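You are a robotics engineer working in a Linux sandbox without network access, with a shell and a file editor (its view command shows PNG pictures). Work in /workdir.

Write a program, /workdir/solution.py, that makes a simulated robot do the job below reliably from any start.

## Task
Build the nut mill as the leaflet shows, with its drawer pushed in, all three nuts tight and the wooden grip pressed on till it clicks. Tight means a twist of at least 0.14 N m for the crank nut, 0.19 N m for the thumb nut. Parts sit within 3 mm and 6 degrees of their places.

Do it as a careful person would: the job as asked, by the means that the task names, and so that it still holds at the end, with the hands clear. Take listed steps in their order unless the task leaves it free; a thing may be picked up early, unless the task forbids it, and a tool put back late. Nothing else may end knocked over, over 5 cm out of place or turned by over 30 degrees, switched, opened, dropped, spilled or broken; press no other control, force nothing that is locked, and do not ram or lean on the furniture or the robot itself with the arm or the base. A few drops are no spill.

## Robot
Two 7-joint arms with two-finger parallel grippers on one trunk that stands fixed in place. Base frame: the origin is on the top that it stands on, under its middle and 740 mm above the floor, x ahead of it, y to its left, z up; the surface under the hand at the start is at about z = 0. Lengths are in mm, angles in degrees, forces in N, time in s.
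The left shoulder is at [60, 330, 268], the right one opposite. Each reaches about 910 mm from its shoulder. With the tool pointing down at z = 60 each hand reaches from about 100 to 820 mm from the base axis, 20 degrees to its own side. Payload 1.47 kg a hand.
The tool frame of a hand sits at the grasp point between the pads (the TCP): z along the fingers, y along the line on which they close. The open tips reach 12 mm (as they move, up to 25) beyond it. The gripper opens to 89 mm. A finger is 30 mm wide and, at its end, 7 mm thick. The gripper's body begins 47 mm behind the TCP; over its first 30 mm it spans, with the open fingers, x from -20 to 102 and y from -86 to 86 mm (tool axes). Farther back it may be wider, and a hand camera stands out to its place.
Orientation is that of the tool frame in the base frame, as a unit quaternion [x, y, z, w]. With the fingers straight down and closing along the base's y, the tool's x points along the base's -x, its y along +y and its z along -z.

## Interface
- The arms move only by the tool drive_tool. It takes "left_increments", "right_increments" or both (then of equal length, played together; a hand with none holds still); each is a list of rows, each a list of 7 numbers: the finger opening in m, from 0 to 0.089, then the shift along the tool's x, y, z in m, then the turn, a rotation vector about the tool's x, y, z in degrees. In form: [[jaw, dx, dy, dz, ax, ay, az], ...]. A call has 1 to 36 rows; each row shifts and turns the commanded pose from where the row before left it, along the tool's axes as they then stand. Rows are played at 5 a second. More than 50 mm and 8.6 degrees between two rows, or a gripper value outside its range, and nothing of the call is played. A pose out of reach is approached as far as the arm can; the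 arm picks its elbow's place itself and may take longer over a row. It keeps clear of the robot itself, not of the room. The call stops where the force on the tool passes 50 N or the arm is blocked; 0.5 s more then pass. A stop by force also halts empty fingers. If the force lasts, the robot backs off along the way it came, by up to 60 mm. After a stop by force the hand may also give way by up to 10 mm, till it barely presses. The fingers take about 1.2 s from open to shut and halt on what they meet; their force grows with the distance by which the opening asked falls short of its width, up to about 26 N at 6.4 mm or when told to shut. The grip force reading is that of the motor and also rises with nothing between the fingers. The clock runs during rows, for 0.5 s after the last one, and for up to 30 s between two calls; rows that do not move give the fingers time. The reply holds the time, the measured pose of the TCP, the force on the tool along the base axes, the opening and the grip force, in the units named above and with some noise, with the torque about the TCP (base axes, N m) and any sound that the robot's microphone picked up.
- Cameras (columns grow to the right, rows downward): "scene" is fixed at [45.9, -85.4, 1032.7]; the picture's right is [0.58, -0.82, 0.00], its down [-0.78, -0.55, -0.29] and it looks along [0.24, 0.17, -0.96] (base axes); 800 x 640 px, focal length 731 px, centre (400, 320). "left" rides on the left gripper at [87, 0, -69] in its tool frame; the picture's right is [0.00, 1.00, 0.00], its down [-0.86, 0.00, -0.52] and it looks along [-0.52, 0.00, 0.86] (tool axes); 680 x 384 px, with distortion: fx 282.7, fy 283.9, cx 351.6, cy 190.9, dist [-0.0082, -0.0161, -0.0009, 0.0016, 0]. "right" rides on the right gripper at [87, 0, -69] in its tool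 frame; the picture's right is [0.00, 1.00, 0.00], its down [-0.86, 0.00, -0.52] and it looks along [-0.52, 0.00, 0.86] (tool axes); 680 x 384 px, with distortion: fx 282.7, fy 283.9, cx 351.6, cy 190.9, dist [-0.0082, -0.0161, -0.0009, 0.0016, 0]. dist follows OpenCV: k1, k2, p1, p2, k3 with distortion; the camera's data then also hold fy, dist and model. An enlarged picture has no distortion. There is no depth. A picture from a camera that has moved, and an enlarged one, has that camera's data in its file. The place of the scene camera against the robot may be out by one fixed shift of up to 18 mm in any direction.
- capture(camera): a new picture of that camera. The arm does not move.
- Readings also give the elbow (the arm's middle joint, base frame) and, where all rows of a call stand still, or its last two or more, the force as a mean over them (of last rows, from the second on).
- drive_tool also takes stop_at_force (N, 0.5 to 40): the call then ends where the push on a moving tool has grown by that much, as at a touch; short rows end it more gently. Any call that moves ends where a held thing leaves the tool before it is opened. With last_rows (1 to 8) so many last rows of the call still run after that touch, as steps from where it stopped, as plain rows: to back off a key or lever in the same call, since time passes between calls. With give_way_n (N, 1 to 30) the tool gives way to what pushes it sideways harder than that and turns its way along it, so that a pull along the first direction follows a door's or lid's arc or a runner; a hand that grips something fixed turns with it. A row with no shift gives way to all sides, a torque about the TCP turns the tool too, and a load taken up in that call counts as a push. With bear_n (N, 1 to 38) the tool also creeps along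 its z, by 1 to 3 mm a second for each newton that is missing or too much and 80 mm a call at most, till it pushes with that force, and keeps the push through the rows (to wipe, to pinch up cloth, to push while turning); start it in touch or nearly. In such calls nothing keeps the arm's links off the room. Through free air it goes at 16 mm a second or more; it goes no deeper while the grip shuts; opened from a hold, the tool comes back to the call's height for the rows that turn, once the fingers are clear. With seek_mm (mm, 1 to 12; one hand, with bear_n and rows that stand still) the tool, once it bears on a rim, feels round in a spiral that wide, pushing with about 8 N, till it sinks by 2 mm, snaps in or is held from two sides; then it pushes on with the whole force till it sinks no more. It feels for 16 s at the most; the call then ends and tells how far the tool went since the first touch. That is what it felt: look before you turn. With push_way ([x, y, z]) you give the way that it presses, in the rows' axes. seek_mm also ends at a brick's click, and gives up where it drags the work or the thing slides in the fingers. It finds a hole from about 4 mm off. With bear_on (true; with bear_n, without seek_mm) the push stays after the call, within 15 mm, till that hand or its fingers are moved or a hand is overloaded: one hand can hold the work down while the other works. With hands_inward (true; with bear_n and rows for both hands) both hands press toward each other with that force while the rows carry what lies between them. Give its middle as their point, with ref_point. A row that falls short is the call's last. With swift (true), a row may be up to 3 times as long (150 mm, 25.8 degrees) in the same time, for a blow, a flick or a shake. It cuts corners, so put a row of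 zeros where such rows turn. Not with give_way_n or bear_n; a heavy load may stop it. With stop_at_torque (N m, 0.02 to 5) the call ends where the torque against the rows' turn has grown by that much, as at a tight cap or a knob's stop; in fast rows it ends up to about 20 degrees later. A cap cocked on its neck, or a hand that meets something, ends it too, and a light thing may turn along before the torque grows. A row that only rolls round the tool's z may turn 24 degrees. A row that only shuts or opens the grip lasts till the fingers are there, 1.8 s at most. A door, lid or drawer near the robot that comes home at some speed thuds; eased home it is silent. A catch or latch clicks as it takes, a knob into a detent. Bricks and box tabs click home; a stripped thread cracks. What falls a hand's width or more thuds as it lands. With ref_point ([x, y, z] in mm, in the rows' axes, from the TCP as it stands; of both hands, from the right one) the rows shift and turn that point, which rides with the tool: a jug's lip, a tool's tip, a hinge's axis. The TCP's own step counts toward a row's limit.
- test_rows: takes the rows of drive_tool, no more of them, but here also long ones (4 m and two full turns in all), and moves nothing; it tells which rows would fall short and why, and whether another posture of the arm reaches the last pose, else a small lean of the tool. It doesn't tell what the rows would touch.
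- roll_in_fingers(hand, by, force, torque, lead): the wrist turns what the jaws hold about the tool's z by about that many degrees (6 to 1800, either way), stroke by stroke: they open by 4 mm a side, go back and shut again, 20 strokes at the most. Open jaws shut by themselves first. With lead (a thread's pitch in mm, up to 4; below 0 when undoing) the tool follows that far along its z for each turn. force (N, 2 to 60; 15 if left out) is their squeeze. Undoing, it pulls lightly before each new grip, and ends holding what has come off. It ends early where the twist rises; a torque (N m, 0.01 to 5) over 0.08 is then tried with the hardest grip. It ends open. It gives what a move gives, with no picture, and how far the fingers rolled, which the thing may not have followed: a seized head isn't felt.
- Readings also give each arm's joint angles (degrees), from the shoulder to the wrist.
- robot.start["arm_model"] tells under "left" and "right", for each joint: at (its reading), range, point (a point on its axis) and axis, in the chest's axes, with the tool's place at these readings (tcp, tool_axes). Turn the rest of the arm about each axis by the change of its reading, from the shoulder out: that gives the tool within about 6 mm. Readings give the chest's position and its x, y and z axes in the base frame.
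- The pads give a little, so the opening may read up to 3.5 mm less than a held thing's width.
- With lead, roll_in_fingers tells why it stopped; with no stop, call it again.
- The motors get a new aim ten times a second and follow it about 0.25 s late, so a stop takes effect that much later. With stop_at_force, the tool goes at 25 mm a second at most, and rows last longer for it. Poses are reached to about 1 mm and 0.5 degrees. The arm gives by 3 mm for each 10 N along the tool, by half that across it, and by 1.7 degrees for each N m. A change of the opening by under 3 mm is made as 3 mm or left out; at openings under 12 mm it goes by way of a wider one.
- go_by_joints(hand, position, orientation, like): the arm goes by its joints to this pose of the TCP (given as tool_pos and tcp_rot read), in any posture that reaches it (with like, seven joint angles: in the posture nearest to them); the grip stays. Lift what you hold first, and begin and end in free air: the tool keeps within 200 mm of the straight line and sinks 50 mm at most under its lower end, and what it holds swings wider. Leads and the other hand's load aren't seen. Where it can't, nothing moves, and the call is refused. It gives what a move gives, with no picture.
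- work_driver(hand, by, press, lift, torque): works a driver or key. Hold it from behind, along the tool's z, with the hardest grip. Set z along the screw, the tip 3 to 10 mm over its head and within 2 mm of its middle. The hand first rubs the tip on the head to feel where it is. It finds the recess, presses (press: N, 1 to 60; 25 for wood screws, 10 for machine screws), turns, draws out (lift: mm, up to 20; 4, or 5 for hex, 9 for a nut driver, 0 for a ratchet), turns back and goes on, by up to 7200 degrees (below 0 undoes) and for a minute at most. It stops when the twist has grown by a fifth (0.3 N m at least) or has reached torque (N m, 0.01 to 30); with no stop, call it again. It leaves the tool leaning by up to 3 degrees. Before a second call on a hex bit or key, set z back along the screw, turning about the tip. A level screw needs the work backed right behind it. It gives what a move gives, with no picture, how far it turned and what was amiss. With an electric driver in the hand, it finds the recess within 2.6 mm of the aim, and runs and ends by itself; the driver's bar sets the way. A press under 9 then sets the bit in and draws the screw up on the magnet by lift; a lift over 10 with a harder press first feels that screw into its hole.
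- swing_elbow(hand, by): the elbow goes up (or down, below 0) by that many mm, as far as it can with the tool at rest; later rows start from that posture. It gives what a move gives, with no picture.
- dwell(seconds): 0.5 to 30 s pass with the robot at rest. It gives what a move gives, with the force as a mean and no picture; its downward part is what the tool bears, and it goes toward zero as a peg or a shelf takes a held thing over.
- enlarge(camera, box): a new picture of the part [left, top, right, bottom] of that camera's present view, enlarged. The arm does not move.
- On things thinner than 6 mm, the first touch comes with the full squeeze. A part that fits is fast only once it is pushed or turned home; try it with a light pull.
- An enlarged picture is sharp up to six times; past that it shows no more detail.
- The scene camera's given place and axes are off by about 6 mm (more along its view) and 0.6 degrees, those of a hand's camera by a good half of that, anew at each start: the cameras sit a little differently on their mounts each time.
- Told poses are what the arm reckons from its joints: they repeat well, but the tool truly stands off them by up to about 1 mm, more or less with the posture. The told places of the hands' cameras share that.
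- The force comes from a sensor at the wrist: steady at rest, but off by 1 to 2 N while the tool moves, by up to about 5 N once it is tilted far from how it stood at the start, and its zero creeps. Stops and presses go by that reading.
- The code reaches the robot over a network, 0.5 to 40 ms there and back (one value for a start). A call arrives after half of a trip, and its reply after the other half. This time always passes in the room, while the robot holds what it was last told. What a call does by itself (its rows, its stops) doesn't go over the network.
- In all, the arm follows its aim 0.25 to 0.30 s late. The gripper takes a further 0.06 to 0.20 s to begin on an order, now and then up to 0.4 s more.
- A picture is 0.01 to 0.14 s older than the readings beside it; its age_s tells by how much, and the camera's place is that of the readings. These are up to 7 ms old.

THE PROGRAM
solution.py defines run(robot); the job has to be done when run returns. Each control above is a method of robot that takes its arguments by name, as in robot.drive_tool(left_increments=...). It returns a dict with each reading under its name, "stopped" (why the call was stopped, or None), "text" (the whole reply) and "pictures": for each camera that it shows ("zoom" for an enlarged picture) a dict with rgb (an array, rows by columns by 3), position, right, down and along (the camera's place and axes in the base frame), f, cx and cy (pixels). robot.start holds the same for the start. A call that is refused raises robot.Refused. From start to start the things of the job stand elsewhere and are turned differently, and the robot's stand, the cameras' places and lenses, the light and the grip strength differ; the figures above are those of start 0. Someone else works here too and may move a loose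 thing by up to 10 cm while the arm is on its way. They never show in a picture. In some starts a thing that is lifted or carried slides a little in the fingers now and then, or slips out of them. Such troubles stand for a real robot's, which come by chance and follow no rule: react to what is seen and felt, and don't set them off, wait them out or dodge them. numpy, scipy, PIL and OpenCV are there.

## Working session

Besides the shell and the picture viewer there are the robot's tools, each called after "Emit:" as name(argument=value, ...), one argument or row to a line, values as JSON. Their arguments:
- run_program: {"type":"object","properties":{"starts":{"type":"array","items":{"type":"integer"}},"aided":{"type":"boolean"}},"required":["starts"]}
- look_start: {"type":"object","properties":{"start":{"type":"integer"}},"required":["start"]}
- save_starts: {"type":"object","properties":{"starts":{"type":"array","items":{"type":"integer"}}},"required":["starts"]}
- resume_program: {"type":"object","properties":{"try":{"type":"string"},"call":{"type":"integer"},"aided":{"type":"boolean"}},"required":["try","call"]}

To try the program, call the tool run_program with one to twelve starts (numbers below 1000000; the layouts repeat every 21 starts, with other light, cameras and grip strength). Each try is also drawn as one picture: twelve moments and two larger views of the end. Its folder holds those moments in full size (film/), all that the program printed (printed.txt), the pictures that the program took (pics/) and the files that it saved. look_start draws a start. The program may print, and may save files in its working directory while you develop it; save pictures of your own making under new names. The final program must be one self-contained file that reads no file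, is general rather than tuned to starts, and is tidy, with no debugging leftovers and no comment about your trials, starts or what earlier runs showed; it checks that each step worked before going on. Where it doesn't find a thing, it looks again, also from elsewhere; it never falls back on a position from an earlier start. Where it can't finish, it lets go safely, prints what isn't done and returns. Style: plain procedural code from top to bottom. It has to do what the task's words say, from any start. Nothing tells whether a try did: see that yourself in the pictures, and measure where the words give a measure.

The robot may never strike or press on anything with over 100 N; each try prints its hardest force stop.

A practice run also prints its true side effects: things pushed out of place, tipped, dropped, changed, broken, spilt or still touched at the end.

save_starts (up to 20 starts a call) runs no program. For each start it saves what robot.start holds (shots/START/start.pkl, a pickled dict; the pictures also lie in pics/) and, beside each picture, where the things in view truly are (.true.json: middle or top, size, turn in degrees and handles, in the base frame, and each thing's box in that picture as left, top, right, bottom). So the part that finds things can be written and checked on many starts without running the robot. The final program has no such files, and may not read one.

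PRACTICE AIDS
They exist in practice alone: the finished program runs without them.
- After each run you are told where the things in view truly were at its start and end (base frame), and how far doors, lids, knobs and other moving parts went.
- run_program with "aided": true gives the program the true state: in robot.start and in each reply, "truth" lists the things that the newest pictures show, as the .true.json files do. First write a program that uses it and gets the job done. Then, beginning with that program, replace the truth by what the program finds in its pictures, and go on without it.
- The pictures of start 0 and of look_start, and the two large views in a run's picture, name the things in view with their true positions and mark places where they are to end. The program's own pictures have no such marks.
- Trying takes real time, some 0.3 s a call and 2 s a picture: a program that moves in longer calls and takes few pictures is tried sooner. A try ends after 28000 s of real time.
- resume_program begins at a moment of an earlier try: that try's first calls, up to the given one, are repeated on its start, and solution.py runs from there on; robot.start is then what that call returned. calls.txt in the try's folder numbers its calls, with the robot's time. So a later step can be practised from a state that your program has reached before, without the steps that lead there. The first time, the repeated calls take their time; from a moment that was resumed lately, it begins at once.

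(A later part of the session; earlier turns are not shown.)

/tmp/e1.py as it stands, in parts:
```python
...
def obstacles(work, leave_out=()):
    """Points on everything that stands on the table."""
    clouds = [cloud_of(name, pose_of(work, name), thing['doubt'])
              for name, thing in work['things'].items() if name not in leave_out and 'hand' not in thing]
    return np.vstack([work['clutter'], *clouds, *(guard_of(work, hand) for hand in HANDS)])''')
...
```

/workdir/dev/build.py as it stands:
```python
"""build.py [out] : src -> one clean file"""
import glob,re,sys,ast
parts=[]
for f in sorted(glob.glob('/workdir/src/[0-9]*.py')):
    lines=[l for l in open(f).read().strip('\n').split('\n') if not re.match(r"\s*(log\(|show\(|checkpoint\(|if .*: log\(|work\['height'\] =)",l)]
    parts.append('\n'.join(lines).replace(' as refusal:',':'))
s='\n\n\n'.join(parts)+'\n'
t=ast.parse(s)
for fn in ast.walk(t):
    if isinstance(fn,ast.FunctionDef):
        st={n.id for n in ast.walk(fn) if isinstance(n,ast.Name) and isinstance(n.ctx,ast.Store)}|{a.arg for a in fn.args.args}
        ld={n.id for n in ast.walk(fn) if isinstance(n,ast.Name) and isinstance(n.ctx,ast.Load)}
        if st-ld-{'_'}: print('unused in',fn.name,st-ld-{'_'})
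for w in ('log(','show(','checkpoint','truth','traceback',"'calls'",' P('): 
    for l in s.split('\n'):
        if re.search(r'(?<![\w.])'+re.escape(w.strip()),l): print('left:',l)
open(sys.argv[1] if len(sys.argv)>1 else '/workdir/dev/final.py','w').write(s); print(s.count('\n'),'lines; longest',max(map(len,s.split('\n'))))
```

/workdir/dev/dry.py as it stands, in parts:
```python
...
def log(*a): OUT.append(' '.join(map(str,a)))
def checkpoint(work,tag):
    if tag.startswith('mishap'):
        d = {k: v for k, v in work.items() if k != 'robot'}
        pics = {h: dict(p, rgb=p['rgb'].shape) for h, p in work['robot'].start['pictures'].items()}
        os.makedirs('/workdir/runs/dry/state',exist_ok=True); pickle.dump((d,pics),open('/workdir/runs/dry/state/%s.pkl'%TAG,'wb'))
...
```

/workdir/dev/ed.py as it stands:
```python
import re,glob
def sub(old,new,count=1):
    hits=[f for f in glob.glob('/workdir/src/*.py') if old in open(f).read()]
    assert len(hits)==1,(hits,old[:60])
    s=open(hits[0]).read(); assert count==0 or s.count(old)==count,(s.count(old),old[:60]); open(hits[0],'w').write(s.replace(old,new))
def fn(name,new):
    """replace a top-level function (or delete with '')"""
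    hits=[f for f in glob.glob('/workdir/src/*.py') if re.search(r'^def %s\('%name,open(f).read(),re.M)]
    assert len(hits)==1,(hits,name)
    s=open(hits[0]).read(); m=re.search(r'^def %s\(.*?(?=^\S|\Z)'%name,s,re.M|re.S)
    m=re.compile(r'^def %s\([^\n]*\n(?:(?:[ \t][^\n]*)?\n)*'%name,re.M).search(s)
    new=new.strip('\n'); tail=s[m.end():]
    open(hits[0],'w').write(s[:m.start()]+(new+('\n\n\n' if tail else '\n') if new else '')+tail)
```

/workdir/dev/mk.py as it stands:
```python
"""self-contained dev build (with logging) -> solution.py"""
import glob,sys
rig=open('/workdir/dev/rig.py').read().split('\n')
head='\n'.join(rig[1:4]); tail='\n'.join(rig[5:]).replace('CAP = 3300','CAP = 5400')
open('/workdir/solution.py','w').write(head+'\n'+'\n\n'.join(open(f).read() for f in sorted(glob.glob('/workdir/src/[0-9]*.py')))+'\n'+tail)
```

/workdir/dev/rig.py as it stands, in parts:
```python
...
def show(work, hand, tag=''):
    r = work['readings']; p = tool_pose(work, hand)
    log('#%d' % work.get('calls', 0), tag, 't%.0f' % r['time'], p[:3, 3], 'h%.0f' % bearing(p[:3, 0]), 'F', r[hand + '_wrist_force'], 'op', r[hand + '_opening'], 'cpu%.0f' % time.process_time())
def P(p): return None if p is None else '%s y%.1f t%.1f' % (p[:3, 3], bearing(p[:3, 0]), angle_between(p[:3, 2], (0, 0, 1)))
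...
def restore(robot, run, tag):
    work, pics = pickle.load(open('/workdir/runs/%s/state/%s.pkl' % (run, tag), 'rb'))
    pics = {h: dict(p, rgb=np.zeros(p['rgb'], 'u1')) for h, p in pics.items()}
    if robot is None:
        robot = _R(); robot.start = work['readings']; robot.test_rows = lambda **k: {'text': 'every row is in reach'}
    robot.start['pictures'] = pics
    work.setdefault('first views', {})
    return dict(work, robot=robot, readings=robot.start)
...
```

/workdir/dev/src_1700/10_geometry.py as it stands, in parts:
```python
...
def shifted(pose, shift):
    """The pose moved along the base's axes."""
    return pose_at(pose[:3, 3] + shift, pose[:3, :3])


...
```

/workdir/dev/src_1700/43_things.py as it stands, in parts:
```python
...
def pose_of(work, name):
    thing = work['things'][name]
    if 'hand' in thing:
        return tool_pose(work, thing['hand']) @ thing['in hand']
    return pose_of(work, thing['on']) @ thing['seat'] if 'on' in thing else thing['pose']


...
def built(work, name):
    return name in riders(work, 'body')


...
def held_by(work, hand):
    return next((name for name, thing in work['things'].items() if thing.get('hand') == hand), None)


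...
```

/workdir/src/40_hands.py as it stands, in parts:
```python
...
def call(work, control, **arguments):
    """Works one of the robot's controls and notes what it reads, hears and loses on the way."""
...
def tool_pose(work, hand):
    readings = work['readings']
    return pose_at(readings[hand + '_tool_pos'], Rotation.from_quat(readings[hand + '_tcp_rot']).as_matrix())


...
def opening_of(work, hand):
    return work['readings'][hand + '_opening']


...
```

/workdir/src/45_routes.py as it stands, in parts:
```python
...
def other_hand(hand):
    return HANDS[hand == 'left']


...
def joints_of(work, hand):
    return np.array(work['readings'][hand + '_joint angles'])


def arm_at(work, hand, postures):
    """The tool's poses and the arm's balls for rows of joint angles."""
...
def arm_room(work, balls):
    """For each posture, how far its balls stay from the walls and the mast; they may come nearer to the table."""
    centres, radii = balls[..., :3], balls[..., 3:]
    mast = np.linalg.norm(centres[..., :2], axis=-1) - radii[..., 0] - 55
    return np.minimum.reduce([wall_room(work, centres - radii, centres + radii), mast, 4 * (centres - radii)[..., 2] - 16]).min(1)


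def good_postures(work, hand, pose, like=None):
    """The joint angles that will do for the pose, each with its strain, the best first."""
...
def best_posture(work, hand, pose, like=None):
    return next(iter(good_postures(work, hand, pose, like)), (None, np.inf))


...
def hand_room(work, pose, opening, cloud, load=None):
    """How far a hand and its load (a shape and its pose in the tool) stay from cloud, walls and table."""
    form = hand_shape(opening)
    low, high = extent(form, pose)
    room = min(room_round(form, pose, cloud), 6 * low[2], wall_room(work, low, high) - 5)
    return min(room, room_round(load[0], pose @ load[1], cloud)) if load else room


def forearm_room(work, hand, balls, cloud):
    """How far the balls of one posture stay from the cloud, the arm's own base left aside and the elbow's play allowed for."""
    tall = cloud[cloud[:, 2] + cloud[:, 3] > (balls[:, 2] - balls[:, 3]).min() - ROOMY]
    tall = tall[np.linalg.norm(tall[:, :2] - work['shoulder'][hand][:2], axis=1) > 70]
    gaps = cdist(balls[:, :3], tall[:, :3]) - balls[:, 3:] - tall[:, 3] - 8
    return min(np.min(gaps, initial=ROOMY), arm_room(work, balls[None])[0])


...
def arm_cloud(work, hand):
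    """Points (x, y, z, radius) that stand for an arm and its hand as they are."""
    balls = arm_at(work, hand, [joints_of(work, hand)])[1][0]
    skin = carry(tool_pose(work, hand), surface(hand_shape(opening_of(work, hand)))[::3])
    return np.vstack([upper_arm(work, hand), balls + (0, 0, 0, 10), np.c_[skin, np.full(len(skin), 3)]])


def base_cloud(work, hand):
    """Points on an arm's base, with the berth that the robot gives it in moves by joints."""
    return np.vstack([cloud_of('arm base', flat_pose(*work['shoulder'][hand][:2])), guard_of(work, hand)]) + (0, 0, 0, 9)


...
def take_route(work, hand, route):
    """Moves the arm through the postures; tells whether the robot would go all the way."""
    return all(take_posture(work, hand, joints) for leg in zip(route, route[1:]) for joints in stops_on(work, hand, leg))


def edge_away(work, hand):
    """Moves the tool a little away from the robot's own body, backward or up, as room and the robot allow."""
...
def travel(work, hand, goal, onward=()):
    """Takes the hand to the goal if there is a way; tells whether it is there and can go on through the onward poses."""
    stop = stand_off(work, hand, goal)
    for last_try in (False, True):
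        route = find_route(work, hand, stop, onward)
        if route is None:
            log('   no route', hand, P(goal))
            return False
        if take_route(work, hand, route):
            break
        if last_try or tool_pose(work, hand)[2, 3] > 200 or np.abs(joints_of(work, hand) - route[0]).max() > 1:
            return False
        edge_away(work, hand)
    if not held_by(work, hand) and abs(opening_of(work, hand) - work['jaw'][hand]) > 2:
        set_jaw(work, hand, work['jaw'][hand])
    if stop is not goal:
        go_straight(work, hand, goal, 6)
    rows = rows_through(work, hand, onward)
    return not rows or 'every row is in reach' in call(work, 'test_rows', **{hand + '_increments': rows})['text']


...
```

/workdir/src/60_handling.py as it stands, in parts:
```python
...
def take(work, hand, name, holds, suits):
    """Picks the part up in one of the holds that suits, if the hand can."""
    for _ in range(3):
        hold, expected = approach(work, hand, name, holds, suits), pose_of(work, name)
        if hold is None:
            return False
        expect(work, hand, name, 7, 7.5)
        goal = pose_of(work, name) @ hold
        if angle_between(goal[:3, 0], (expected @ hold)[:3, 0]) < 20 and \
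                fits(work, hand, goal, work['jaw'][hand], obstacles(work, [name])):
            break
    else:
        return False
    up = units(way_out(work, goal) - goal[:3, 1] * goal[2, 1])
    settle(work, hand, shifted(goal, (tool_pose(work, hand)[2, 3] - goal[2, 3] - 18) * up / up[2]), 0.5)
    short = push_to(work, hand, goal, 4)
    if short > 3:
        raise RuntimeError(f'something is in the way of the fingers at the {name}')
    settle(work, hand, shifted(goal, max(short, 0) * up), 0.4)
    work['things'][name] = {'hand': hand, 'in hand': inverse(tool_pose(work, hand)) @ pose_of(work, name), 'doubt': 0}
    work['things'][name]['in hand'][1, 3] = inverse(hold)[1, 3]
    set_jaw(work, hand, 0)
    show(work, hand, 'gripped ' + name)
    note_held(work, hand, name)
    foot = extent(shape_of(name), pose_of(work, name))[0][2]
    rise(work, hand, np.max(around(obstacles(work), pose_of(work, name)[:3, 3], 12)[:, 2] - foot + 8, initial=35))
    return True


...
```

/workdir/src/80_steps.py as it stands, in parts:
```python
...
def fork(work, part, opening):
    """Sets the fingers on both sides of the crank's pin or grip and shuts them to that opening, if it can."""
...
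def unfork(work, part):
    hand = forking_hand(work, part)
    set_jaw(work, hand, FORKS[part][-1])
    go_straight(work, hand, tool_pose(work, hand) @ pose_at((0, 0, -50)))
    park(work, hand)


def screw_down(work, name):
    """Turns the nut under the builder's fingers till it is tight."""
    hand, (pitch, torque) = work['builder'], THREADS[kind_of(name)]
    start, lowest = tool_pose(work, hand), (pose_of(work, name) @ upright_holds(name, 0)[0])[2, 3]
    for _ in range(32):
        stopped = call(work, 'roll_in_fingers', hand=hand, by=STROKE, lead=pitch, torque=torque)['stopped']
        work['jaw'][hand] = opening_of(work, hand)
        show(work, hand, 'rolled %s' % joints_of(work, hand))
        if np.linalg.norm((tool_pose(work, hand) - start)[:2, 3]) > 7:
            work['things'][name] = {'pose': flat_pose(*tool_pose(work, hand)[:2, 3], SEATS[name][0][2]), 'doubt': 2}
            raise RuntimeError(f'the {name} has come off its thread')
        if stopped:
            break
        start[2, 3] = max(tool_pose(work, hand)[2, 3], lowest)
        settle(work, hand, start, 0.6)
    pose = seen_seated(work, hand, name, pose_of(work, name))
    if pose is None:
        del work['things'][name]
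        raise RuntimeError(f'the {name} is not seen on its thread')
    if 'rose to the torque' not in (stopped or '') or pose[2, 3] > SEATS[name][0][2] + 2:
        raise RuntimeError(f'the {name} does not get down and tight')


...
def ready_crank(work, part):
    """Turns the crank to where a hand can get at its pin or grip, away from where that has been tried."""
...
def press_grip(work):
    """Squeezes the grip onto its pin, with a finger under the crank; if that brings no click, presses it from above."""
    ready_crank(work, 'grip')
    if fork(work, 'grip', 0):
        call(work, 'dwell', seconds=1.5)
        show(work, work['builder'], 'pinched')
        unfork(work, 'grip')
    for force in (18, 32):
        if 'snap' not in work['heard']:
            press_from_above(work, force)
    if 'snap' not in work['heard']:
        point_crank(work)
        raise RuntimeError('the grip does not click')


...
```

```bash
cd /workdir; for n in 86 95 98 99 100; do echo == $n; grep -v "no route\|STEP\|measure" runs/056_start$n/log.txt | cut -c1-190; done
```

```text
== 86
PART collar [104.  256.3  -0. ] y0.0 t0.0 85.92467316119021
#280 gripped collar t35 [107.1 241.3  27.9] h105 F [0.6, -0.4, 0.8] op 26.9 cpu8
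   held collar [ 0.  -0.4  0. ]
   slid? collar [-0.  0.  0.] [ 0. -0.  0.] ['1.49', '1.20', '1.20', '1.16', '1.16'] true [-0.1  0.7 -0.7]
TAKEN left [113.1 218.8  62.1] y104.7 t120.0 near 106 slid False
   astray 15 left [113.1 216.1 300. ] y104.7 t120.0 [ 111.   -23.   -35.1  133.1   -4.8  126.1 -170.2] [ 117.4  -24.9  -40.5  133.    -5.1  126.3 -166.9]
#301 gripped collar t72 [110.2 245.2  31.3] h-60 F [0.3, -0.5, 0.7] op 27.9 cpu16
   held collar [ 0.2 -0.   0. ]
   slid? collar [ 0. -0.  0.] [ 0.  0. -0.] ['1.39', '1.36', '1.36', '0.60', '0.60'] true [-1.8  0.2  1.3]
TAKEN left [122.5 223.3  66.5] y-60.3 t142.9 near 111 slid False
#320 gripped collar t104 [107.  243.7  31.2] h-75 F [0.4, -0.4, 0.5] op 26.9 cpu25
   held collar [ 0.1 -0.   0. ]
   slid? collar [ 0. -0.  0.] [-0.  0.  0.] ['1.39', '1.39', '1.39', '0.59', '0.59'] true [-1.3 -0.2  1.5]
TAKEN left [113.6 220.6  66.8] y-75.0 t142.8 near 109 slid False
#345 gripped collar t143 [110.  247.3  31.3] h-60 F [0.6, -0.4, 0.5] op 27.9 cpu34
   held collar [ 0.1 -0.   0. ]
   slid? collar [ 0. -0.  0.] [-0.  0.  0.] ['1.38', '1.37', '1.37', '1.16', '1.16'] true [-1.   0.5  1.2]
TAKEN left [121.9 226.4  66. ] y-59.9 t150.3 near 110 slid False
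   refused right [122.5 225.2 129.3] y-60.0 t150.1 [  5.5   3.8  34.9 127.8  14.5  37.9  77.7] [ 37.2  18.2  44.4 127.   22.7  18.5 117.4] it found no way there; nothing moved
   refused right [123.7 223.1 167.7] y-60.0 t143.1 [  5.5   3.8  34.9 127.8  14.5  37.9  77.7] [ 32.9  11.8  48.1 128.   44.7  21.4  99.3] it found no way there; nothing moved
   refused right [123.7 223.1 198.1] y-60.0 t143.1 [  4.9   5.8  33.6 120.2  12.   44.   78.3] [ 22.3   8.8  58.  127.1  40.8  25.2 104.3] it found no way there; nothing moved
   refused right [113.8 220.5 159.5] y-75.1 t143.2 [  13.1   32.4   62.2  131.1  -63.8    5.4 -159.1] [   5.5   31.8   72.   132.   -54.7    9.8 -166.7] it found no way there; nothing moved
   refused right [112.9 220.2 159.5] y-75.0 t143.1 [  13.1   32.4   62.2  131.1  -63.8    5.4 -159.1] [   4.    35.2   74.   131.1  -61.9   12.5 -161.6] it found no way there; nothing moved
   refused right [123.6 225.  189.3] y-60.0 t143.1 [ 22.3   6.6  51.  122.9  42.   44.9  86.1] [ 44.8   7.5  35.1 126.3  47.4  26.4  99.3] it found no way there; nothing moved
#401 gripped collar t241 [111.  244.6  30.7] h-60 F [0.9, -0.2, 0.1] op 27.9 cpu52
   held collar [ 0.2 -0.   0. ]
   slid? collar [ 0.  0. -0.] [ 0. -0. -0.] ['1.32', '1.30', '1.30', '1.16', '1.16'] true [-1.3 -0.2  1.6]
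TAKEN left [123.7 223.8  66.5] y-59.9 t150.0 near 110 slid False
#433 gripped collar t291 [109.2 248.4  31.1] h-60 F [0.3, -0.5, 0.4] op 27.9 cpu61
   held collar [0.1 0.  0. ]
   slid? collar [ 0. -0. -0.] [ 0. -0. -0.] ['1.30', '1.29', '1.29', '1.16', '1.16'] true [-1.8  0.4  1.2]
#441 set down collar short 0.4 [190. 105.   0.] y115.0 t0.0 t301 [196.  113.5  31.1] h55 F [0.8, 0.0, 0.2] op 27.9 cpu62
== 95
PART collar [ 103.8 -254.4    0. ] y0.0 t0.0 87.35003267559854
#172 gripped collar t36 [ 107.2 -243.5   30. ] h-105 F [0.2, 0.2, 0.0] op 27.9 cpu10
   held collar [ 0.1 -0.1  0.1]
   slid? collar [-0.1  0.   0.7] [-0.  3. -0.] ['1.43', '1.46', '1.46', '1.14', '1.14'] true [ 0.1 -0.1 -0.1]
TAKEN left [ 113.8 -220.5   65.4] y-105.2 t135.1 near 110 slid False
#207 gripped collar t88 [ 108.5 -242.2   29.8] h-105 F [-0.3, 0.5, 2.1] op 27.9 cpu21
   held collar [0. 0. 0.]
   slid? collar [ 0.1 -0.1  0.1] [-0. -0. -0.] ['0.73', '0.66', '0.66', '0.43', '0.03'] true [1.3 0.4 1.4]
TAKEN right [ 115.  -219.8   65.3] y-104.7 t135.0 near 112 slid False
#232 gripped collar t127 [ 108.2 -248.7   30.5] h60 F [0.0, 0.3, 0.5] op 27.3 cpu29
   held collar [ 0.1 -0.   0. ]
   slid? collar [ 0. -0.  0.] [-0.  0.  0.] ['1.23', '1.20', '1.20', '1.18', '0.15'] true [-1.4  0.3  0.4]
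TAKEN left [ 120.5 -227.2   64.6] y59.7 t150.1 near 113 slid False
   refused left [ 122.1 -225.8  129.5] y59.7 t150.1 [ 39.1  22.7  42.8 127.8  20.2  13.3 117.5] [ 37.9  18.1  43.8 127.1  22.8  18.  117.2] it found no way there; nothing moved
   refused left [ 121.7 -226.   130.2] y59.6 t150.1 [ 39.1  22.7  42.8 127.8  20.2  13.3 117.5] [ 38.1  17.9  43.7 127.   22.9  18.1 117.2] it found no way there; nothing moved
   refused left [ 142.7 -205.3  300. ] y59.6 t150.1 [ 30.2  16.   48.6 129.9  26.3  19.1 111.7] [ 19.4  -5.1  53.5 116.5  33.7  49.6 114.9] it found no way there; nothing moved
#275 gripped collar t200 [ 107.3 -248.5   31. ] h60 F [0.0, 0.4, 1.3] op 27.3 cpu44
   held collar [-0. -0. -0.]
   slid? collar [ 0.1 -0.  -0.1] [ 0.  0. -0.] ['0.88', '0.88', '0.88', '0.29', '0.29'] true [-0.8 -0.5  1.1]
TAKEN right [ 119.8 -227.8   66. ] y60.1 t150.0 near 112 slid False
#302 gripped collar t242 [ 110.2 -244.1   30.2] h-121 F [-0.1, 0.2, 0.4] op 26.7 cpu52
   held collar [ 0.4 -0.1  0.4]
   slid? collar [ 0.  -0.   0.1] [-0. -0. -0.] ['1.26', '1.07', '1.07', '1.16', '1.16'] true [-0.2  0.5 -0.1]
TAKEN left [ 123.2 -222.9   65.4] y-120.6 t135.1 near 112 slid False
#339 gripped collar t295 [ 106.4 -243.4   30.8] h-106 F [-0.1, 0.4, 0.1] op 27.9 cpu63
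   held collar [-0.1 -0.1 -0.1]
   slid? collar [-0. -0.  0.] [-0.  0. -0.] ['1.27', '1.13', '1.13', '1.13', '1.13'] true [-0.3  0.1  0.5]
#348 set down collar short 1.0 [190. -60.   0.] y25.0 t0.0 t305 [188.1 -49.6  31.1] h-80 F [-0.1, 0.7, 0.1] op 27.9 cpu64
== 98
PART grip [ 92.4 442.3   9.5] y-148.5 t82.0 103.00830510402287
#249 gripped grip t25 [ 69.5 441.6  28.8] h-56 F [0.1, 0.1, 0.4] op 40.9 cpu3
   held grip [ 0.2 -0.1  0.3]
   slid? grip [-0.   0.1  0.1] [ 0. -0.  0.] ['1.42', '1.30', '1.30', '1.23', '1.23'] true [-0.1 -0.5 -0.3]
TAKEN left [ 58.5 457.1  64.4] y-55.6 t120.0 near 116 slid False
#274 gripped grip t59 [ 73.3 437.5  31.2] h-55 F [0.1, -0.1, 0.2] op 41.3 cpu5
   held grip [ 0.2 -0.1  0.2]
   slid? grip [-0.1  0.1 -0.1] [-0.  0.  0.] ['1.24', '1.20', '1.20', '1.18', '1.18'] true [-0.1 -0.5 -0.5]
TAKEN left [ 62.7 453.   66.8] y-55.5 t135.2 near 117 slid False
#297 gripped grip t90 [ 74.2 438.5  31.7] h-55 F [0.0, 0.0, -0.1] op 39.2 cpu7
   held grip [ 0.2 -0.1  0.2]
   slid? grip [-0.   0.1  0. ] [-0.  0.  0.] ['1.28', '1.14', '1.14', '1.04', '1.04'] true [ 0.5  0.5 -1.2]
TAKEN left [ 63.9 453.6  66.4] y-55.0 t134.7 near 117 slid False
#324 gripped grip t126 [ 73.5 445.1  29.8] h-55 F [-0.3, 0.0, 0.1] op 41.3 cpu9
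   held grip [ 0.2 -0.2  0.2]
   slid? grip [0.  0.  0.1] [ 0. -0. -0.] ['1.40', '1.29', '1.29', '1.23', '1.23'] true [-0.7 -0.3  0.2]
TAKEN left [ 63.2 459.2  65. ] y-54.9 t120.0 near 119 slid False
#347 gripped grip t156 [ 76.4 440.9  33.4] h120 F [0.0, 0.1, 0.4] op 41.3 cpu11
   held grip [ 0.1 -0.  -0. ]
   slid? grip [-2.9  0.   5.1] [-0.6  9.   0.9] ['0.77', '0.92', '0.96', '1.03', '1.07'] true [-1.7 -0.1  2.2]
TAKEN left [ 66.3 457.7  69. ] y119.7 t143.0 near 124 slid True
#368 gripped grip t185 [ 77.9 438.1  31. ] h126 F [0.1, 0.3, 0.0] op 39.5 cpu12
   held grip [-0. -0. -0.]
   slid? grip [-0.  -0.1 -0. ] [ 0. -0. -0.] ['0.79', '0.46', '0.46', '0.29', '0.29'] true [ 0.1 -0.8 -1.3]
#377 set down grip short -1.2 [207.3 600.   10.5] y124.2 t85.0 t196 [194.4 581.9  29.6] h115 F [0.6, -0.1, 1.2] op 39.5 cpu14
   examined grip [207.3 600.   10.5] y124.2 t85.0 3 [('0.54', '[209.3 600.7   9.3] y-97.2 t83.4')]
== 99
PART grip [108.7 251.9   9.5] y179.8 t82.0 82.98956141252177
   refused left [ 68.6 213.3 119.6] y96.0 t120.0 [ -17.8   34.6   84.7  130.6  -23.3  111.8 -161. ] [  -7.3   38.1   89.4  148.3  -19.6   97.4 -149.1] it found no way there; nothing moved
#232 gripped grip t37 [ 91.3 230.9  29.3] h92 F [-2.0, -0.7, -0.5] op 39.1 cpu5
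   held grip [0.1 0.  0.2]
   slid? grip [-0.1  0.2 -0. ] [ 0.  0. -0.] ['0.97', '0.83', '0.83', '0.63', '0.63'] true [ 0.5 -0.4 -0.6]
TAKEN left [ 92.  208.   64.4] y91.6 t120.0 near 105 slid False
#266 gripped grip t84 [ 94.6 236.5  29.8] h94 F [-1.8, -0.7, -0.1] op 41.3 cpu9
   held grip [0.  0.2 0. ]
   slid? grip [-0.  0.  0.] [-0. -0. -0.] ['1.40', '1.30', '1.30', '1.23', '1.23'] true [-0.2  0.  -0.1]
TAKEN left [ 95.8 213.3  64.6] y93.8 t120.4 near 106 slid False
   astray 13 left [104.  149.9 153.8] y145.4 t120.4 [ -34.9   28.2   89.8  141.2    1.3   92.7 -145.8] [ -34.2   31.3   89.3  141.    -0.5   92.7 -143.3]
#297 gripped grip t129 [ 94.5 232.6  29.3] h93 F [-1.4, -1.0, -0.5] op 39.6 cpu13
   held grip [ 0.1 -0.   0.1]
   slid? grip [-0.1  0.1 -0. ] [ 0.  0. -0.] ['1.19', '1.04', '1.04', '0.67', '0.67'] true [ 0.5 -0.7 -0.8]
TAKEN left [ 96.  208.9  65.1] y92.7 t120.0 near 106 slid False
#327 gripped grip t174 [ 96.5 236.2  29.7] h94 F [-1.7, -1.1, -0.3] op 41.3 cpu17
   held grip [-0.   0.2 -0. ]
   slid? grip [-0.  -0.1  0. ] [-0.  0. -0.] ['1.36', '1.27', '1.27', '1.19', '1.19'] true [-0.3 -0.1 -0.3]
TAKEN left [ 98.1 213.6  64.5] y93.7 t119.9 near 106 slid False
#362 gripped grip t223 [ 97.7 232.1  30. ] h96 F [-0.9, -1.0, -0.5] op 40.3 cpu21
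   held grip [0.1 0.1 0.2]
   slid? grip [-0.5  0.2  0.4] [0.2 0.  0.2] ['1.40', '1.45', '1.45', '1.23', '1.23'] true [-0.4 -0.8 -0. ]
TAKEN left [ 99.9 208.2  64.8] y96.0 t119.9 near 108 slid False
#387 gripped grip t259 [ 98.3 236.   30.2] h96 F [-1.6, -0.7, -0.5] op 40.8 cpu25
   held grip [0.2 0.1 0.3]
   slid? grip [-0.1  0.   0. ] [ 0.  0. -0.] ['1.30', '1.24', '1.24', '1.04', '0.62'] true [-0.  -0.2  0.1]
#398 set down grip short 0.2 [220.  147.3  10.5] y25.8 t85.0 t271 [228.8 128.6  36.5] h-144 F [0.8, -0.2, -0.2] op 39.6 cpu26
   examined grip [220.  147.3  10.5] y25.8 t85.0 3 [('0.63', '[217.7 147.6   7.9] y134.2 t78.8')]
== 100
PART thumb nut 2 [108.1 250.3   0. ] y0.0 t0.0 93.11613980764487
#202 gripped thumb nut 2 t26 [110.6 243.6  33.3] h-75 F [-0.3, 0.6, 0.2] op 26.0 cpu3
   held thumb nut 2 [ 0.  0. -0.]
   slid? thumb nut 2 [-1.7 -0.1  3.5] [ 0.3 -0.1 -0.2] ['0.66', '0.53', '0.53', '0.74', '0.67'] true [-1.3 -0.   1. ]
TAKEN left [116.7 220.7  68.4] y-74.9 t143.0 near 118 slid True
#224 gripped thumb nut 2 t59 [110.7 240.9  28.3] h105 F [-0.3, 0.2, 0.0] op 26.0 cpu5
   held thumb nut 2 [-0.   0.  -0.1]
   slid? thumb nut 2 [-0. -0.  0.] [ 0. -0.  0.] ['1.44', '1.07', '1.07', '1.10', '1.10'] true [ 0.2  0.5 -3. ]
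TAKEN left [116.  218.5  63.3] y104.5 t119.9 near 113 slid False
   astray 18 left [117.9 214.9 300. ] y105.3 t120.1 [ 110.7  -22.6  -35.3  132.6   -5.6  126.1 -170.8] [ 118.1  -25.   -41.6  132.6   -6.   126.5 -167. ]
#251 gripped thumb nut 2 t97 [114.1 241.2  28.2] h121 F [-0.2, 0.3, 0.2] op 25.2 cpu9
   held thumb nut 2 [-0.  -0.1 -0. ]
   slid? thumb nut 2 [ 0. -0.  0.] [-0. -0. -0.] ['1.53', '1.14', '1.14', '1.19', '1.19'] true [ 0.4 -0.4 -2.6]
TAKEN left [126.4 220.3  64. ] y120.5 t120.4 near 116 slid False
#277 gripped thumb nut 2 t131 [112.2 246.2  31.9] h-60 F [-0.4, 0.3, 0.8] op 25.2 cpu11
   held thumb nut 2 [ 0.1 -0.   0. ]
   slid? thumb nut 2 [-0. -0.  0.] [-0. -0.  0.] ['1.67', '1.66', '1.66', '1.66', '0.54'] true [-0.6  0.4 -1.4]
TAKEN left [124.2 225.1  67. ] y-59.9 t142.9 near 118 slid False
#298 gripped thumb nut 2 t160 [110.2 247.9  31.8] h-61 F [-0.1, -0.1, 0.1] op 25.2 cpu14
   held thumb nut 2 [-0.3 -0.1 -0. ]
   slid? thumb nut 2 [-0.  0. -0.] [ 0.  0. -0.] ['1.62', '1.54', '1.54', '1.33', '1.33'] true [ 0.5 -0.1 -2.7]
TAKEN left [122.2 226.8  66.7] y-60.5 t149.7 near 118 slid False
#324 gripped thumb nut 2 t193 [112.6 244.9  31.8] h-60 F [0.0, 0.4, 0.0] op 25.2 cpu16
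   held thumb nut 2 [ 0.  -0.1 -0. ]
   slid? thumb nut 2 [ 0.  -0.1 -0. ] [-0.2 -0.1  0.1] ['1.59', '1.60', '1.60', '1.62', '0.61'] true [-0.5  0.2 -2.2]
#333 set down thumb nut 2 short -1.8 [200. 110.   0.] y-5.0 t0.0 t203 [201.5 105.3  31.8] h-65 F [-0.4, 0.3, 1.1] op 25.2 cpu18
```

```bash
cd /workdir; ls runs/*/state/fresh.pkl | cut -d/ -f2 | xargs -P2 -I{} python dev/dry.py {} fresh 2>&1 | cut -c1-260
```

```text
Still running in the background as job /tmp/bash_jobs.1000/c715ea809038 (pid 16288).
```

```bash
cd /workdir; cat runs/054_start161/printed.txt | head; awk '/STEP thumb nut 2/,/STEP bush/' runs/054_start161/log.txt | grep -v "no route" | cut -c1-200 | head -70
```

```text
At 112 s: the hopper is not where it was.
At 1113 s: the thumb nut 2 is not seen on its thread.
At 1416 s: the crank cannot be held.
The nut mill is built.
STEP thumb nut 2 598 MB 325
   measure thumb nut 2 [283.1 192.4  -0. ] y0.0 t0.0 moved [-1.2 -0.5 -0. ] 0.0 score ['0.63']
#615 gripped thumb nut 2 t875 [282.5 192.4  28.7] h-30 F [0.2, -0.2, 0.4] op 25.9 cpu142
   held thumb nut 2 [-0.1  0.3 -0. ]
   peek [  0.7   0.2 -40.5]
   aim post [289.  475.5  -0. ] y172.3 t0.0 moved [0.1 0.  0. ] 0.0 0.81
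   slid? thumb nut 2 [-0.6  0.1  0.3] [-0.3 -0.8 -0. ] ['1.10', '1.20', '1.20', '1.00', '1.00'] 
#631 down thumb nut 2 short 0.3 t891 [288.9 474.9 173. ] h112 F [-0.8, -0.1, 0.0] op 25.9 cpu144
#632 rolled [ -4.  -42.4 -26.9 158.6 -20.8  62.  -52.7] t899 [288.2 475.4 173.6] h-38 F [0.2, -0.1, 0.3] op 39.0 cpu144
#635 rolled [ -4.8 -42.1 -26.3 158.6 -20.3  61.9 -53.3] t913 [287.6 476.1 173.2] h-38 F [0.1, -0.4, 0.2] op 39.0 cpu144
#640 rolled [ -5.4 -42.  -26.1 158.6 -19.7  61.7 -53.4] t928 [287.3 476.1 173.3] h-38 F [0.2, -0.2, 0.1] op 39.0 cpu144
#642 rolled [ -5.8 -42.  -25.3 158.9 -19.8  61.4 -53.6] t942 [287.7 475.7 172.6] h-38 F [0.1, -0.3, 0.2] op 39.0 cpu144
#648 rolled [ -5.9 -42.  -25.4 158.8 -19.7  61.5 -53.6] t958 [287.3 476.  172.9] h-38 F [0.2, -0.3, 0.2] op 39.0 cpu144
#650 rolled [ -6.2 -41.8 -25.2 158.9 -19.3  61.2 -53.9] t972 [287.9 475.8 172.2] h-38 F [0.1, -0.4, 0.4] op 39.0 cpu144
#653 rolled [ -6.4 -41.8 -25.  159.1 -19.4  60.9 -54.1] t986 [287.6 476.  171.5] h-38 F [0.0, -0.4, 0.1] op 39.0 cpu144
#656 rolled [ -6.4 -41.8 -24.8 159.  -19.4  61.1 -54.1] t1000 [287.9 475.8 171.9] h-38 F [0.1, -0.3, 0.3] op 39.0 cpu144
#662 rolled [ -6.4 -41.1 -25.1 158.4 -18.8  61.7 -54.7] t1016 [286.9 476.6 172.3] h-38 F [-0.1, -0.5, 0.2] op 39.0 cpu144
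#665 rolled [ -6.5 -41.9 -24.8 158.9 -19.1  61.3 -54.2] t1030 [287.7 476.  172.9] h-38 F [-0.1, -0.4, 0.2] op 39.0 cpu144
#669 rolled [ -6.8 -41.5 -24.3 158.8 -19.   61.3 -53.9] t1045 [287.5 476.  172.8] h-38 F [0.0, -0.4, 0.3] op 38.7 cpu144
#675 rolled [ -6.5 -41.5 -24.9 158.6 -18.9  61.4 -54.7] t1062 [287.6 476.  173. ] h-38 F [-0.1, -0.3, 0.2] op 38.7 cpu144
#677 rolled [ -6.8 -41.6 -24.5 158.6 -18.9  61.5 -54.3] t1075 [287.1 476.3 173.5] h-38 F [0.1, -0.4, 0.3] op 38.4 cpu144
#679 rolled [ -6.8 -41.5 -24.6 158.6 -18.6  61.5 -54.5] t1088 [287.3 476.  173.5] h-38 F [0.0, -0.2, 0.1] op 38.4 cpu144
#682 rolled [ -6.9 -41.6 -24.3 158.7 -18.8  61.5 -54.6] t1102 [287.3 476.  173.7] h-38 F [0.1, -0.4, 0.3] op 38.4 cpu144
   #686 roll_in_fingers: stopped: the grip shut on nothing
#686 rolled [-39.  -38.4   6.9 158.6   4.1  59.5  76.1] t1110 [288.8 475.1 177. ] h112 F [0.0, -0.3, 0.3] op 0.0 cpu144
   seated thumb nut 2 [-0.5 -0.2 11. ] tilt 0.0 0.00 1.00
MISHAP the thumb nut 2 is not seen on its thread
CHECKPOINT mishap689 call 689
STEP make_safe 689 MB 325
STEP survey 690 MB 325
   still there body 0.32 0.7819785492940738
   still there board 0.54 0.31011922822961724
   still there bush 0.42 0.12426428016801438
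   still there collar 0.36 0.47069640137966623
   still there crank 0.53 0.4846436458925673
   still there crank nut 0.31 1.1424267640427144
   still there grip 0.31 1.5809326776540882
   offers thumb nut 2 [('0.12', '[349.9 546.8  47.8] y104.7 t90.9')]
   examined thumb nut 2 [349.9 546.8  47.8] y104.7 t90.9 3 [('0.16', '[342.5 548.2  32.6] y-122.9 t73.5'), ('0.16', '[342.5 548.2  32.6] y-122.9 t73.5')]
STEP thumb nut 2 778 MB 338
   seated thumb nut 2 [-1.4 -0.4 -1.2] tilt 0.0 0.75 1.00
   #784 roll_in_fingers: stopped: the twist at the wrist rose to the torque asked for
#784 rolled [-12.  -39.5 -20.2 159.6 -14.9  59.  -11.4] t1229 [287.9 475.6 166.4] h9 F [0.0, -0.2, 0.5] op 39.7 cpu184
   seated thumb nut 2 [ 0.2 -1.   0.7] tilt 0.0 0.74 1.00
CHECKPOINT step9 call 787
STEP bush 787 MB 338
```

```bash
cat /tmp/bash_jobs.1000/c715ea809038/stdout
```

```text
038_start25 OK missing [] sim 536 cpu 45 moved ['thumb', 'ring', 'bush'] drags 4 noroute 0 slow [] []
038_start22 OK missing [] sim 525 cpu 48 moved ['bush', 'collar', 'thumb', 'crank'] drags 0 noroute 3 slow [] []
038_start26 OK missing [] sim 559 cpu 47 moved ['ring', 'spacer', 'hopper', 'grip'] drags 3 noroute 0 slow [] []
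038_start27 OK missing [] sim 540 cpu 46 moved ['ring', 'spacer', 'crank', 'bush', 'bar', 'thumb'] drags 0 noroute 0 slow ['drawer 16'] []
038_start29 OK missing [] sim 408 cpu 31 moved [] drags 0 noroute 2 slow [] []
038_start28 OK missing [] sim 536 cpu 45 moved ['crank', 'bar', 'crank'] drags 3 noroute 0 slow [] []
039_start33 OK missing [] sim 428 cpu 35 moved ['spacer', 'collar'] drags 0 noroute 16 slow [] []
039_start34 OK missing [] sim 481 cpu 38 moved ['crank'] drags 3 noroute 2 slow [] ['   WALL guard [ 58.2  49.1  38.8  28.4  18.8  10.5   3.5  -2.4  -7.5 -11.9 -11.7]']
039_start39 OK missing [] sim 516 cpu 52 moved ['thumb', 'thumb', 'collar'] drags 0 noroute 0 slow ['thumb nut 1 16'] []
039_start40 OK missing [] sim 525 cpu 40 moved ['drawer', 'crank', 'grip'] drags 2 noroute 3 slow [] []
At 364 s: the crank nut is not to be seen.
At 364 s: the crank nut is not to be seen.
044_start101 FAILED fitting the crank nut missing ['crank nut'] sim 365 cpu 27 moved ['crank', 'grip'] drags 0 noroute 2 slow [] []
044_start100 OK missing [] sim 546 cpu 56 moved ['drawer', 'thumb', 'thumb', 'bush', 'collar', 'crank'] drags 1 noroute 0 slow [] []
044_start84 OK missing [] sim 510 cpu 43 moved ['crank', 'grip'] drags 1 noroute 3 slow [] []
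044_start87 OK missing [] sim 489 cpu 36 moved ['spacer', 'bush'] drags 3 noroute 2 slow [] []
044_start86 OK missing [] sim 475 cpu 57 moved ['grip', 'collar', 'crank'] drags 0 noroute 1 slow ['drawer 22'] []
At 243 s: the thumb nut 2 is not to be seen.
At 247 s: the thumb nut 2 is not to be seen.
044_start93 FAILED fitting the thumb nut 2 missing ['thumb nut 2'] sim 252 cpu 21 moved ['spacer', 'ring', 'crank'] drags 0 noroute 1 slow [] []
044_start94 OK missing [] sim 500 cpu 44 moved ['spacer', 'collar', 'crank', 'drawer', 'thumb', 'thumb'] drags 0 noroute 0 slow [] []
At 513 s: the grip does not click.
044_start95 OK missing [] sim 570 cpu 57 moved ['bush', 'ring', 'thumb', 'thumb', 'collar', 'crank'] drags 0 noroute 4 slow [] ['   WALL guard [20.1 18.2 16.5 14.8 13.2 11.7 10.2  8.8  7.5  6.2  5.   3.8  2.7  1.7  0.7 ']
044_start99 OK missing [] sim 476 cpu 37 moved ['crank', 'grip'] drags 1 noroute 0 slow [] []
044_start98 OK missing [] sim 569 cpu 245 moved ['hopper', 'thumb', 'crank', 'grip'] drags 2 noroute 23 slow ['grip 205'] []
```

```bash
cd /workdir; sed -n '/STEP grip/,/STEP press/p' dev/dry/044_start98.txt | cut -c1-150; grep -n -B6 -A3 "WALL" dev/dry/044_start95.txt dev/dry/039_start34.txt | cut -c1-200;  grep -n -B1 -A1 "no route" dev/dry/039_start33.txt | cut -c1-120 | head -40
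```

```text
STEP grip 603 MB 104
#612 gripped grip t459 [ 81.8 435.8  29.8] h-148 F 0 op 25.81043072662566 cpu38
#639 set down grip short -4.0 [190.  535.1  10.5] y135.1 t85.0 t488 [191.6 548.7  26.1] h83 F 0 op 25.81043072662566 cpu44
   no route left [200.  572.3  67.3] y60.0 t180.0
   no route left [200.  572.3 127.3] y60.0 t180.0
   no route left [200.  572.3 187.3] y60.0 t180.0
   no route left [170.3 558.5  67.3] y170.0 t180.0
   no route left [170.3 558.5 127.3] y170.0 t180.0
   no route left [170.3 558.5 187.3] y170.0 t180.0
   no route left [202.9 539.7 127.3] y-50.0 t180.0
   no route left [202.9 539.7 187.3] y-50.0 t180.0
   no route left [240.  641.6  67.3] y60.0 t180.0
   no route left [240.  641.6 127.3] y60.0 t180.0
   no route left [240.  641.6 187.3] y60.0 t180.0
   no route left [205.  529.   67.3] y120.0 t180.0
   no route left [205.  529.  127.3] y120.0 t180.0
   no route left [205.  529.  187.3] y120.0 t180.0
   no route left [160.  555.   67.3] y-0.0 t180.0
   no route left [160.  555.  127.3] y-0.0 t180.0
   no route left [160.  555.  187.3] y-0.0 t180.0
   no route left [144.  516.4 187.3] y-140.0 t180.0
   no route left [179.6 495.9 127.3] y-100.0 t180.0
   no route left [179.6 495.9 187.3] y-100.0 t180.0
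   no route left [320. 560. 300.] y40.0 t180.0
   no route left [390. 330. 300.] y0.0 t180.0
   no route left [350. 300. 300.] y0.0 t180.0
   examine grip [190.  535.1  10.5] y135.1 t85.0 1
#653 gripped grip t508 [190. 566.  29.] h90 F 0 op 25.98535630654858 cpu240
   peek [39.8 -0.  -3.5]
#663 down grip short -2.0 t519 [346.6 380.2 200.4] h130 F 0 op 25.98535630654858 cpu241
STEP press_grip 665 MB 104
dev/dry/044_start95.txt-1-STEP make_safe 151 MB 85
dev/dry/044_start95.txt:2:   WALL guard [20.1 18.2 16.5 14.8 13.2 11.7 10.2  8.8  7.5  6.2  5.   3.8  2.7  1.7  0.7 -0.2 -1.1 -1. ]
dev/dry/044_start95.txt-3-STEP fit_drawer 152 MB 85
dev/dry/044_start95.txt-4-   plan [] to [399.3  72.4   0. ] y-109.4 t0.0 blockers ['bush']
dev/dry/044_start95.txt-5-#160 gripped bush t10 [283.4 182.2  26.8] h-30 F 0 op 24.000000000000007 cpu3
--
dev/dry/039_start34.txt-8-#113 dragged 0.0 t49 [424.8 290.4 104.9] h11 F 0 op 0.0 cpu4
dev/dry/039_start34.txt-9-   plan [] to [478.4 312.4  -0. ] y-157.7 t0.0 blockers []
dev/dry/039_start34.txt-10-#123 gripped drawer t61 [188.5 125.4  36.3] h-59 F 0 op 54.60000000000018 cpu4
dev/dry/039_start34.txt-11-   peek [-0. -0. -6.]
dev/dry/039_start34.txt-12-#133 drawer short -0.0 t75 [449.  384.1  48.8] h-68 F 0 op 54.60000000000018 cpu5
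dev/dry/039_start34.txt-13-#140 pushed [  0. -86.  46.] y90.0 t180.0 t85 [445.8 392.   46. ] h-68 F 0 op 0.0 cpu5
dev/dry/039_start34.txt:14:   WALL guard [ 58.2  49.1  38.8  28.4  18.8  10.5   3.5  -2.4  -7.5 -11.9 -11.7]
dev/dry/039_start34.txt-15-   drawer at [  0.  -19.5  10. ] y0.0 t0.0
dev/dry/039_start34.txt-16-STEP ring 143 MB 96
dev/dry/039_start34.txt-17-#152 gripped ring t98 [394.6  -0.5  33.7] h-60 F 0 op 47.97075969691661 cpu6
25-STEP spacer 2 200 MB 97
26:   no route left [643.8 733.9 109.7] y60.0 t180.0
27:   no route left [643.8 733.9 109.7] y75.0 t180.0
28:   no route left [643.8 733.9 109.7] y90.0 t180.0
29:   no route left [643.8 733.9 109.7] y105.0 t180.0
30:   no route left [643.8 733.9 109.7] y120.0 t180.0
31:   no route left [643.8 733.9 109.7] y135.0 t180.0
32:   no route left [643.8 733.9 109.7] y150.0 t180.0
33:   no route left [643.8 733.9 109.7] y165.0 t180.0
34:   no route left [643.8 733.9 109.7] y-165.0 t180.0
35:   no route left [643.8 733.9 109.7] y180.0 t180.0
36:   no route left [643.8 733.9 109.7] y60.0 t180.0
37:   no route left [643.8 733.9 109.7] y75.0 t180.0
38:   no route left [643.8 733.9 109.7] y90.0 t180.0
39:   no route left [643.8 733.9 109.7] y105.0 t180.0
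40:   no route left [643.8 733.9 109.7] y120.0 t180.0
41:   no route left [643.8 733.9 109.7] y135.0 t180.0
42-#216 gripped spacer 2 t139 [643.1 734.6  74. ] h135 F 0 op 19.753766811902768 cpu12
```

```bash
cd /workdir; cat > dev/t31.py <<'EOF'
src=open('/workdir/dev/dry.py').read()
head,tail=src.split("if __name__=='__main__':")
exec(head)
_fr=find_route
def find_route(work,hand,goal,onward):
    r=_fr(work,hand,goal,onward)
    if r is None and held_by(work,hand) is None and built(work,'crank nut'):
        checkpoint(work,'mishap'); print('saved',P(tool_pose(work,hand)),joints_of(work,hand)); sys.exit()
    return r
exec("if True:"+tail)
EOF
python dev/t31.py 044_start98 fresh; cat > dev/t32.py <<'EOF'
exec(open('/workdir/dev/rig.py').read())
work=restore(None,'dry','044_start98'); hand='left'
j=joints_of(work,hand); (p,),(b,)=arm_at(work,hand,[j])
cloud=np.vstack([obstacles(work), arm_cloud(work, other_hand(hand)), *(base_cloud(work, arm) for arm in HANDS)])
print(P(p),j,work['table'],'hand',hand_room(work,p,opening_of(work,hand),cloud),'fore',forearm_room(work,hand,b,cloud),arm_room(work,b[None]))
print(best_posture(work,hand,p,j), P(pose_of(work,'body')))
for z in (10,30,60,100,150,200):
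    q=shifted(p,z*UP); k,s=best_posture(work,hand,q,j)
    if k is None: print(z,None); continue
    for t in (.25,.5,.75,1):
        (pp,),(bb,)=arm_at(work,hand,[j+(k-j)*t]); print(z,t,P(pp),k,'hand %.0f fore %.0f'%(hand_room(work,pp,opening_of(work,hand),cloud),forearm_room(work,hand,bb,cloud)))
EOF
python dev/t32.py
```

```text
saved [193.2 523.5 112.3] y82.8 t122.8 [ -9.1  18.1  28.2 175.5 104.3 -61.6   9.9]
[193.2 523.5 112.3] y82.8 t122.8 [ -9.1  18.1  28.2 175.5 104.3 -61.6   9.9] [[ -85. -660.]
 [ 690.  960.]] hand 19.276126600668306 fore 25.0 [210.8]
(None, inf) [355.6 465.7   0. ] y175.4 t0.0
10 None
30 None
60 None
100 None
150 0.25 [353.6 428.9  74.4] y87.7 t146.9 [ -8.7 -81.2  10.7 177.8 -47.   82.5  87.2] hand -27 fore 25
150 0.5 [378.1 329.2 109.9] y67.8 t155.5 [ -8.7 -81.2  10.7 177.8 -47.   82.5  87.2] hand 6 fore 25
150 0.75 [305.6 379.2 145.3] y61.5 t157.4 [ -8.7 -81.2  10.7 177.8 -47.   82.5  87.2] hand 3 fore 25
150 1 [193.2 523.5 262.3] y82.8 t122.8 [ -8.7 -81.2  10.7 177.8 -47.   82.5  87.2] hand 25 fore 25
200 0.25 [356.5 457.7  95.1] y91.7 t142.6 [-31.6 -85.9  21.7 172.3 -31.9  70.9  67.2] hand -24 fore 25
200 0.5 [412.1 385.9 159. ] y74.1 t145.0 [-31.6 -85.9  21.7 172.3 -31.9  70.9  67.2] hand -14 fore 25
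200 0.75 [349.4 419.7 208.8] y66.1 t147.7 [-31.6 -85.9  21.7 172.3 -31.9  70.9  67.2] hand 8 fore 25
200 1 [193.2 523.5 312.3] y82.8 t122.8 [-31.6 -85.9  21.7 172.3 -31.9  70.9  67.2] hand 25 fore 25
```

```bash
cd /workdir; cat > /tmp/e2.py <<'EOF'
import sys; sys.path.insert(0,'/workdir/dev')
from ed import *
sub('''        route = find_route(work, hand, stop, onward)
        if route is None:
            log('   no route', hand, P(goal))
            return False
        if take_route(work, hand, route):
            break
        if last_try or tool_pose(work, hand)[2, 3] > 200 or np.abs(joints_of(work, hand) - route[0]).max() > 1:
            return False
        edge_away(work, hand)
''','''        start, route = tool_pose(work, hand), find_route(work, hand, stop, onward)
        if route is None:
            log('   no route', hand, P(goal))
            cramped = not good_postures(work, hand, start)
        elif take_route(work, hand, route):
            break
        else:
            cramped = start[2, 3] < 200 and np.abs(joints_of(work, hand) - route[0]).max() < 1
        if last_try or not cramped:
            return False
        edge_away(work, hand)
''')
sub('''        start[2, 3] = max(tool_pose(work, hand)[2, 3], lowest)
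''','''        start[2, 3] = max(min(tool_pose(work, hand)[2, 3], start[2, 3] - pitch * STROKE / 360), lowest)
''')
sub('''    ready_crank(work, 'grip')
    if fork(work, 'grip', 0):
        call(work, 'dwell', seconds=1.5)
        show(work, work['builder'], 'pinched')
        unfork(work, 'grip')
''','''    for _ in range(3):
        ready_crank(work, 'grip')
        if fork(work, 'grip', 0):
            call(work, 'dwell', seconds=1.5)
            show(work, work['builder'], 'pinched')
            unfork(work, 'grip')
            break
''')
EOF
python /tmp/e2.py; python dev/lint.py; python dev/dry.py 044_start98 fresh & python dev/dry.py 044_start95 fresh; wait; for r in runs/054_start{147,162,163}; do grep "rolled\|down .*nut" $r/log.txt | sed 's/\[.*\] t/ t/' | awk '{printf "%s ", ($2=="down")? "\nDOWN " $3 : $6}' | tr -d ']'; done
```

```text
unused [] dups set() lines 2864
044_start95 OK missing [] sim 534 cpu 58 moved ['bush', 'ring', 'thumb', 'thumb', 'collar', 'crank'] drags 0 noroute 4 slow [] ['   WALL guard [20.1 18.2 16.5 14.8 13.2 11.7 10.2  8.8  7.5  6.2  5.   3.8  2.7  1.7  0.7 ']
044_start98 OK missing [] sim 578 cpu 60 moved ['hopper', 'thumb', 'crank', 'grip'] drags 2 noroute 1 slow ['grip 21'] []
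short 
DOWN thumb 170.4 169.3 169. 169. 169.8 168.9 168.3 168.8 168.4 168. 167.5 167.4 165.9 165.5 165. 164.9 
DOWN thumb 170.1 170. 168.8 168.5 167.5 166.7 165.7 165.5 164.9 164.6 163.5 163.4 163.1 162. 162.4 163.2 
DOWN crank 205.1 205.3 204.6 204.2 203.1 203.1 202.1 201.8 201.7 201.1 201.7 200.6 200.3 200.3 199.5 
DOWN thumb 169.4 168.8 168.5 168.1 168.4 168.5 167.9 167.3 166.7 166.1 166.1 165.4 165.4 164.6 163.6 
DOWN thumb 170.1 168.9 168.4 168. 167.3 167. 166.3 166.2 166. 165.6 165.2 164.8 163.9 163.6 162.9 163. 
DOWN crank 203. 202.9 202.1 202.3 201.9 201.4 200.6 201.2 200.3 200.3 200. 199.2 198.6 198.2 198.2 1 
DOWN thumb 169.3 168.9 168.1 167.6 167.2 166.2 165.2 164.3 164.3 163.9 163.8 163.5 162.6 162.7 161.7 2 
DOWN thumb 171.2 170.2 170.1 169.7 168.8 168.1 166.9 167.4 166.7 166.6 165.9 165.3 164.9 164.9 164.3 short 
DOWN crank 208.3 208. 208.1 208.4 208.4 208.1 207.6 207.4 207.3 207.1 206.6 206.4 206.7 206.1 205.5 204.8 
```

```bash
cd /workdir; python dev/mk.py; python dev/build.py; wc -l solution.py dev/final.py
```

```text
2848 lines; longest 149
  2959 solution.py
  2848 dev/final.py
  5807 total
```

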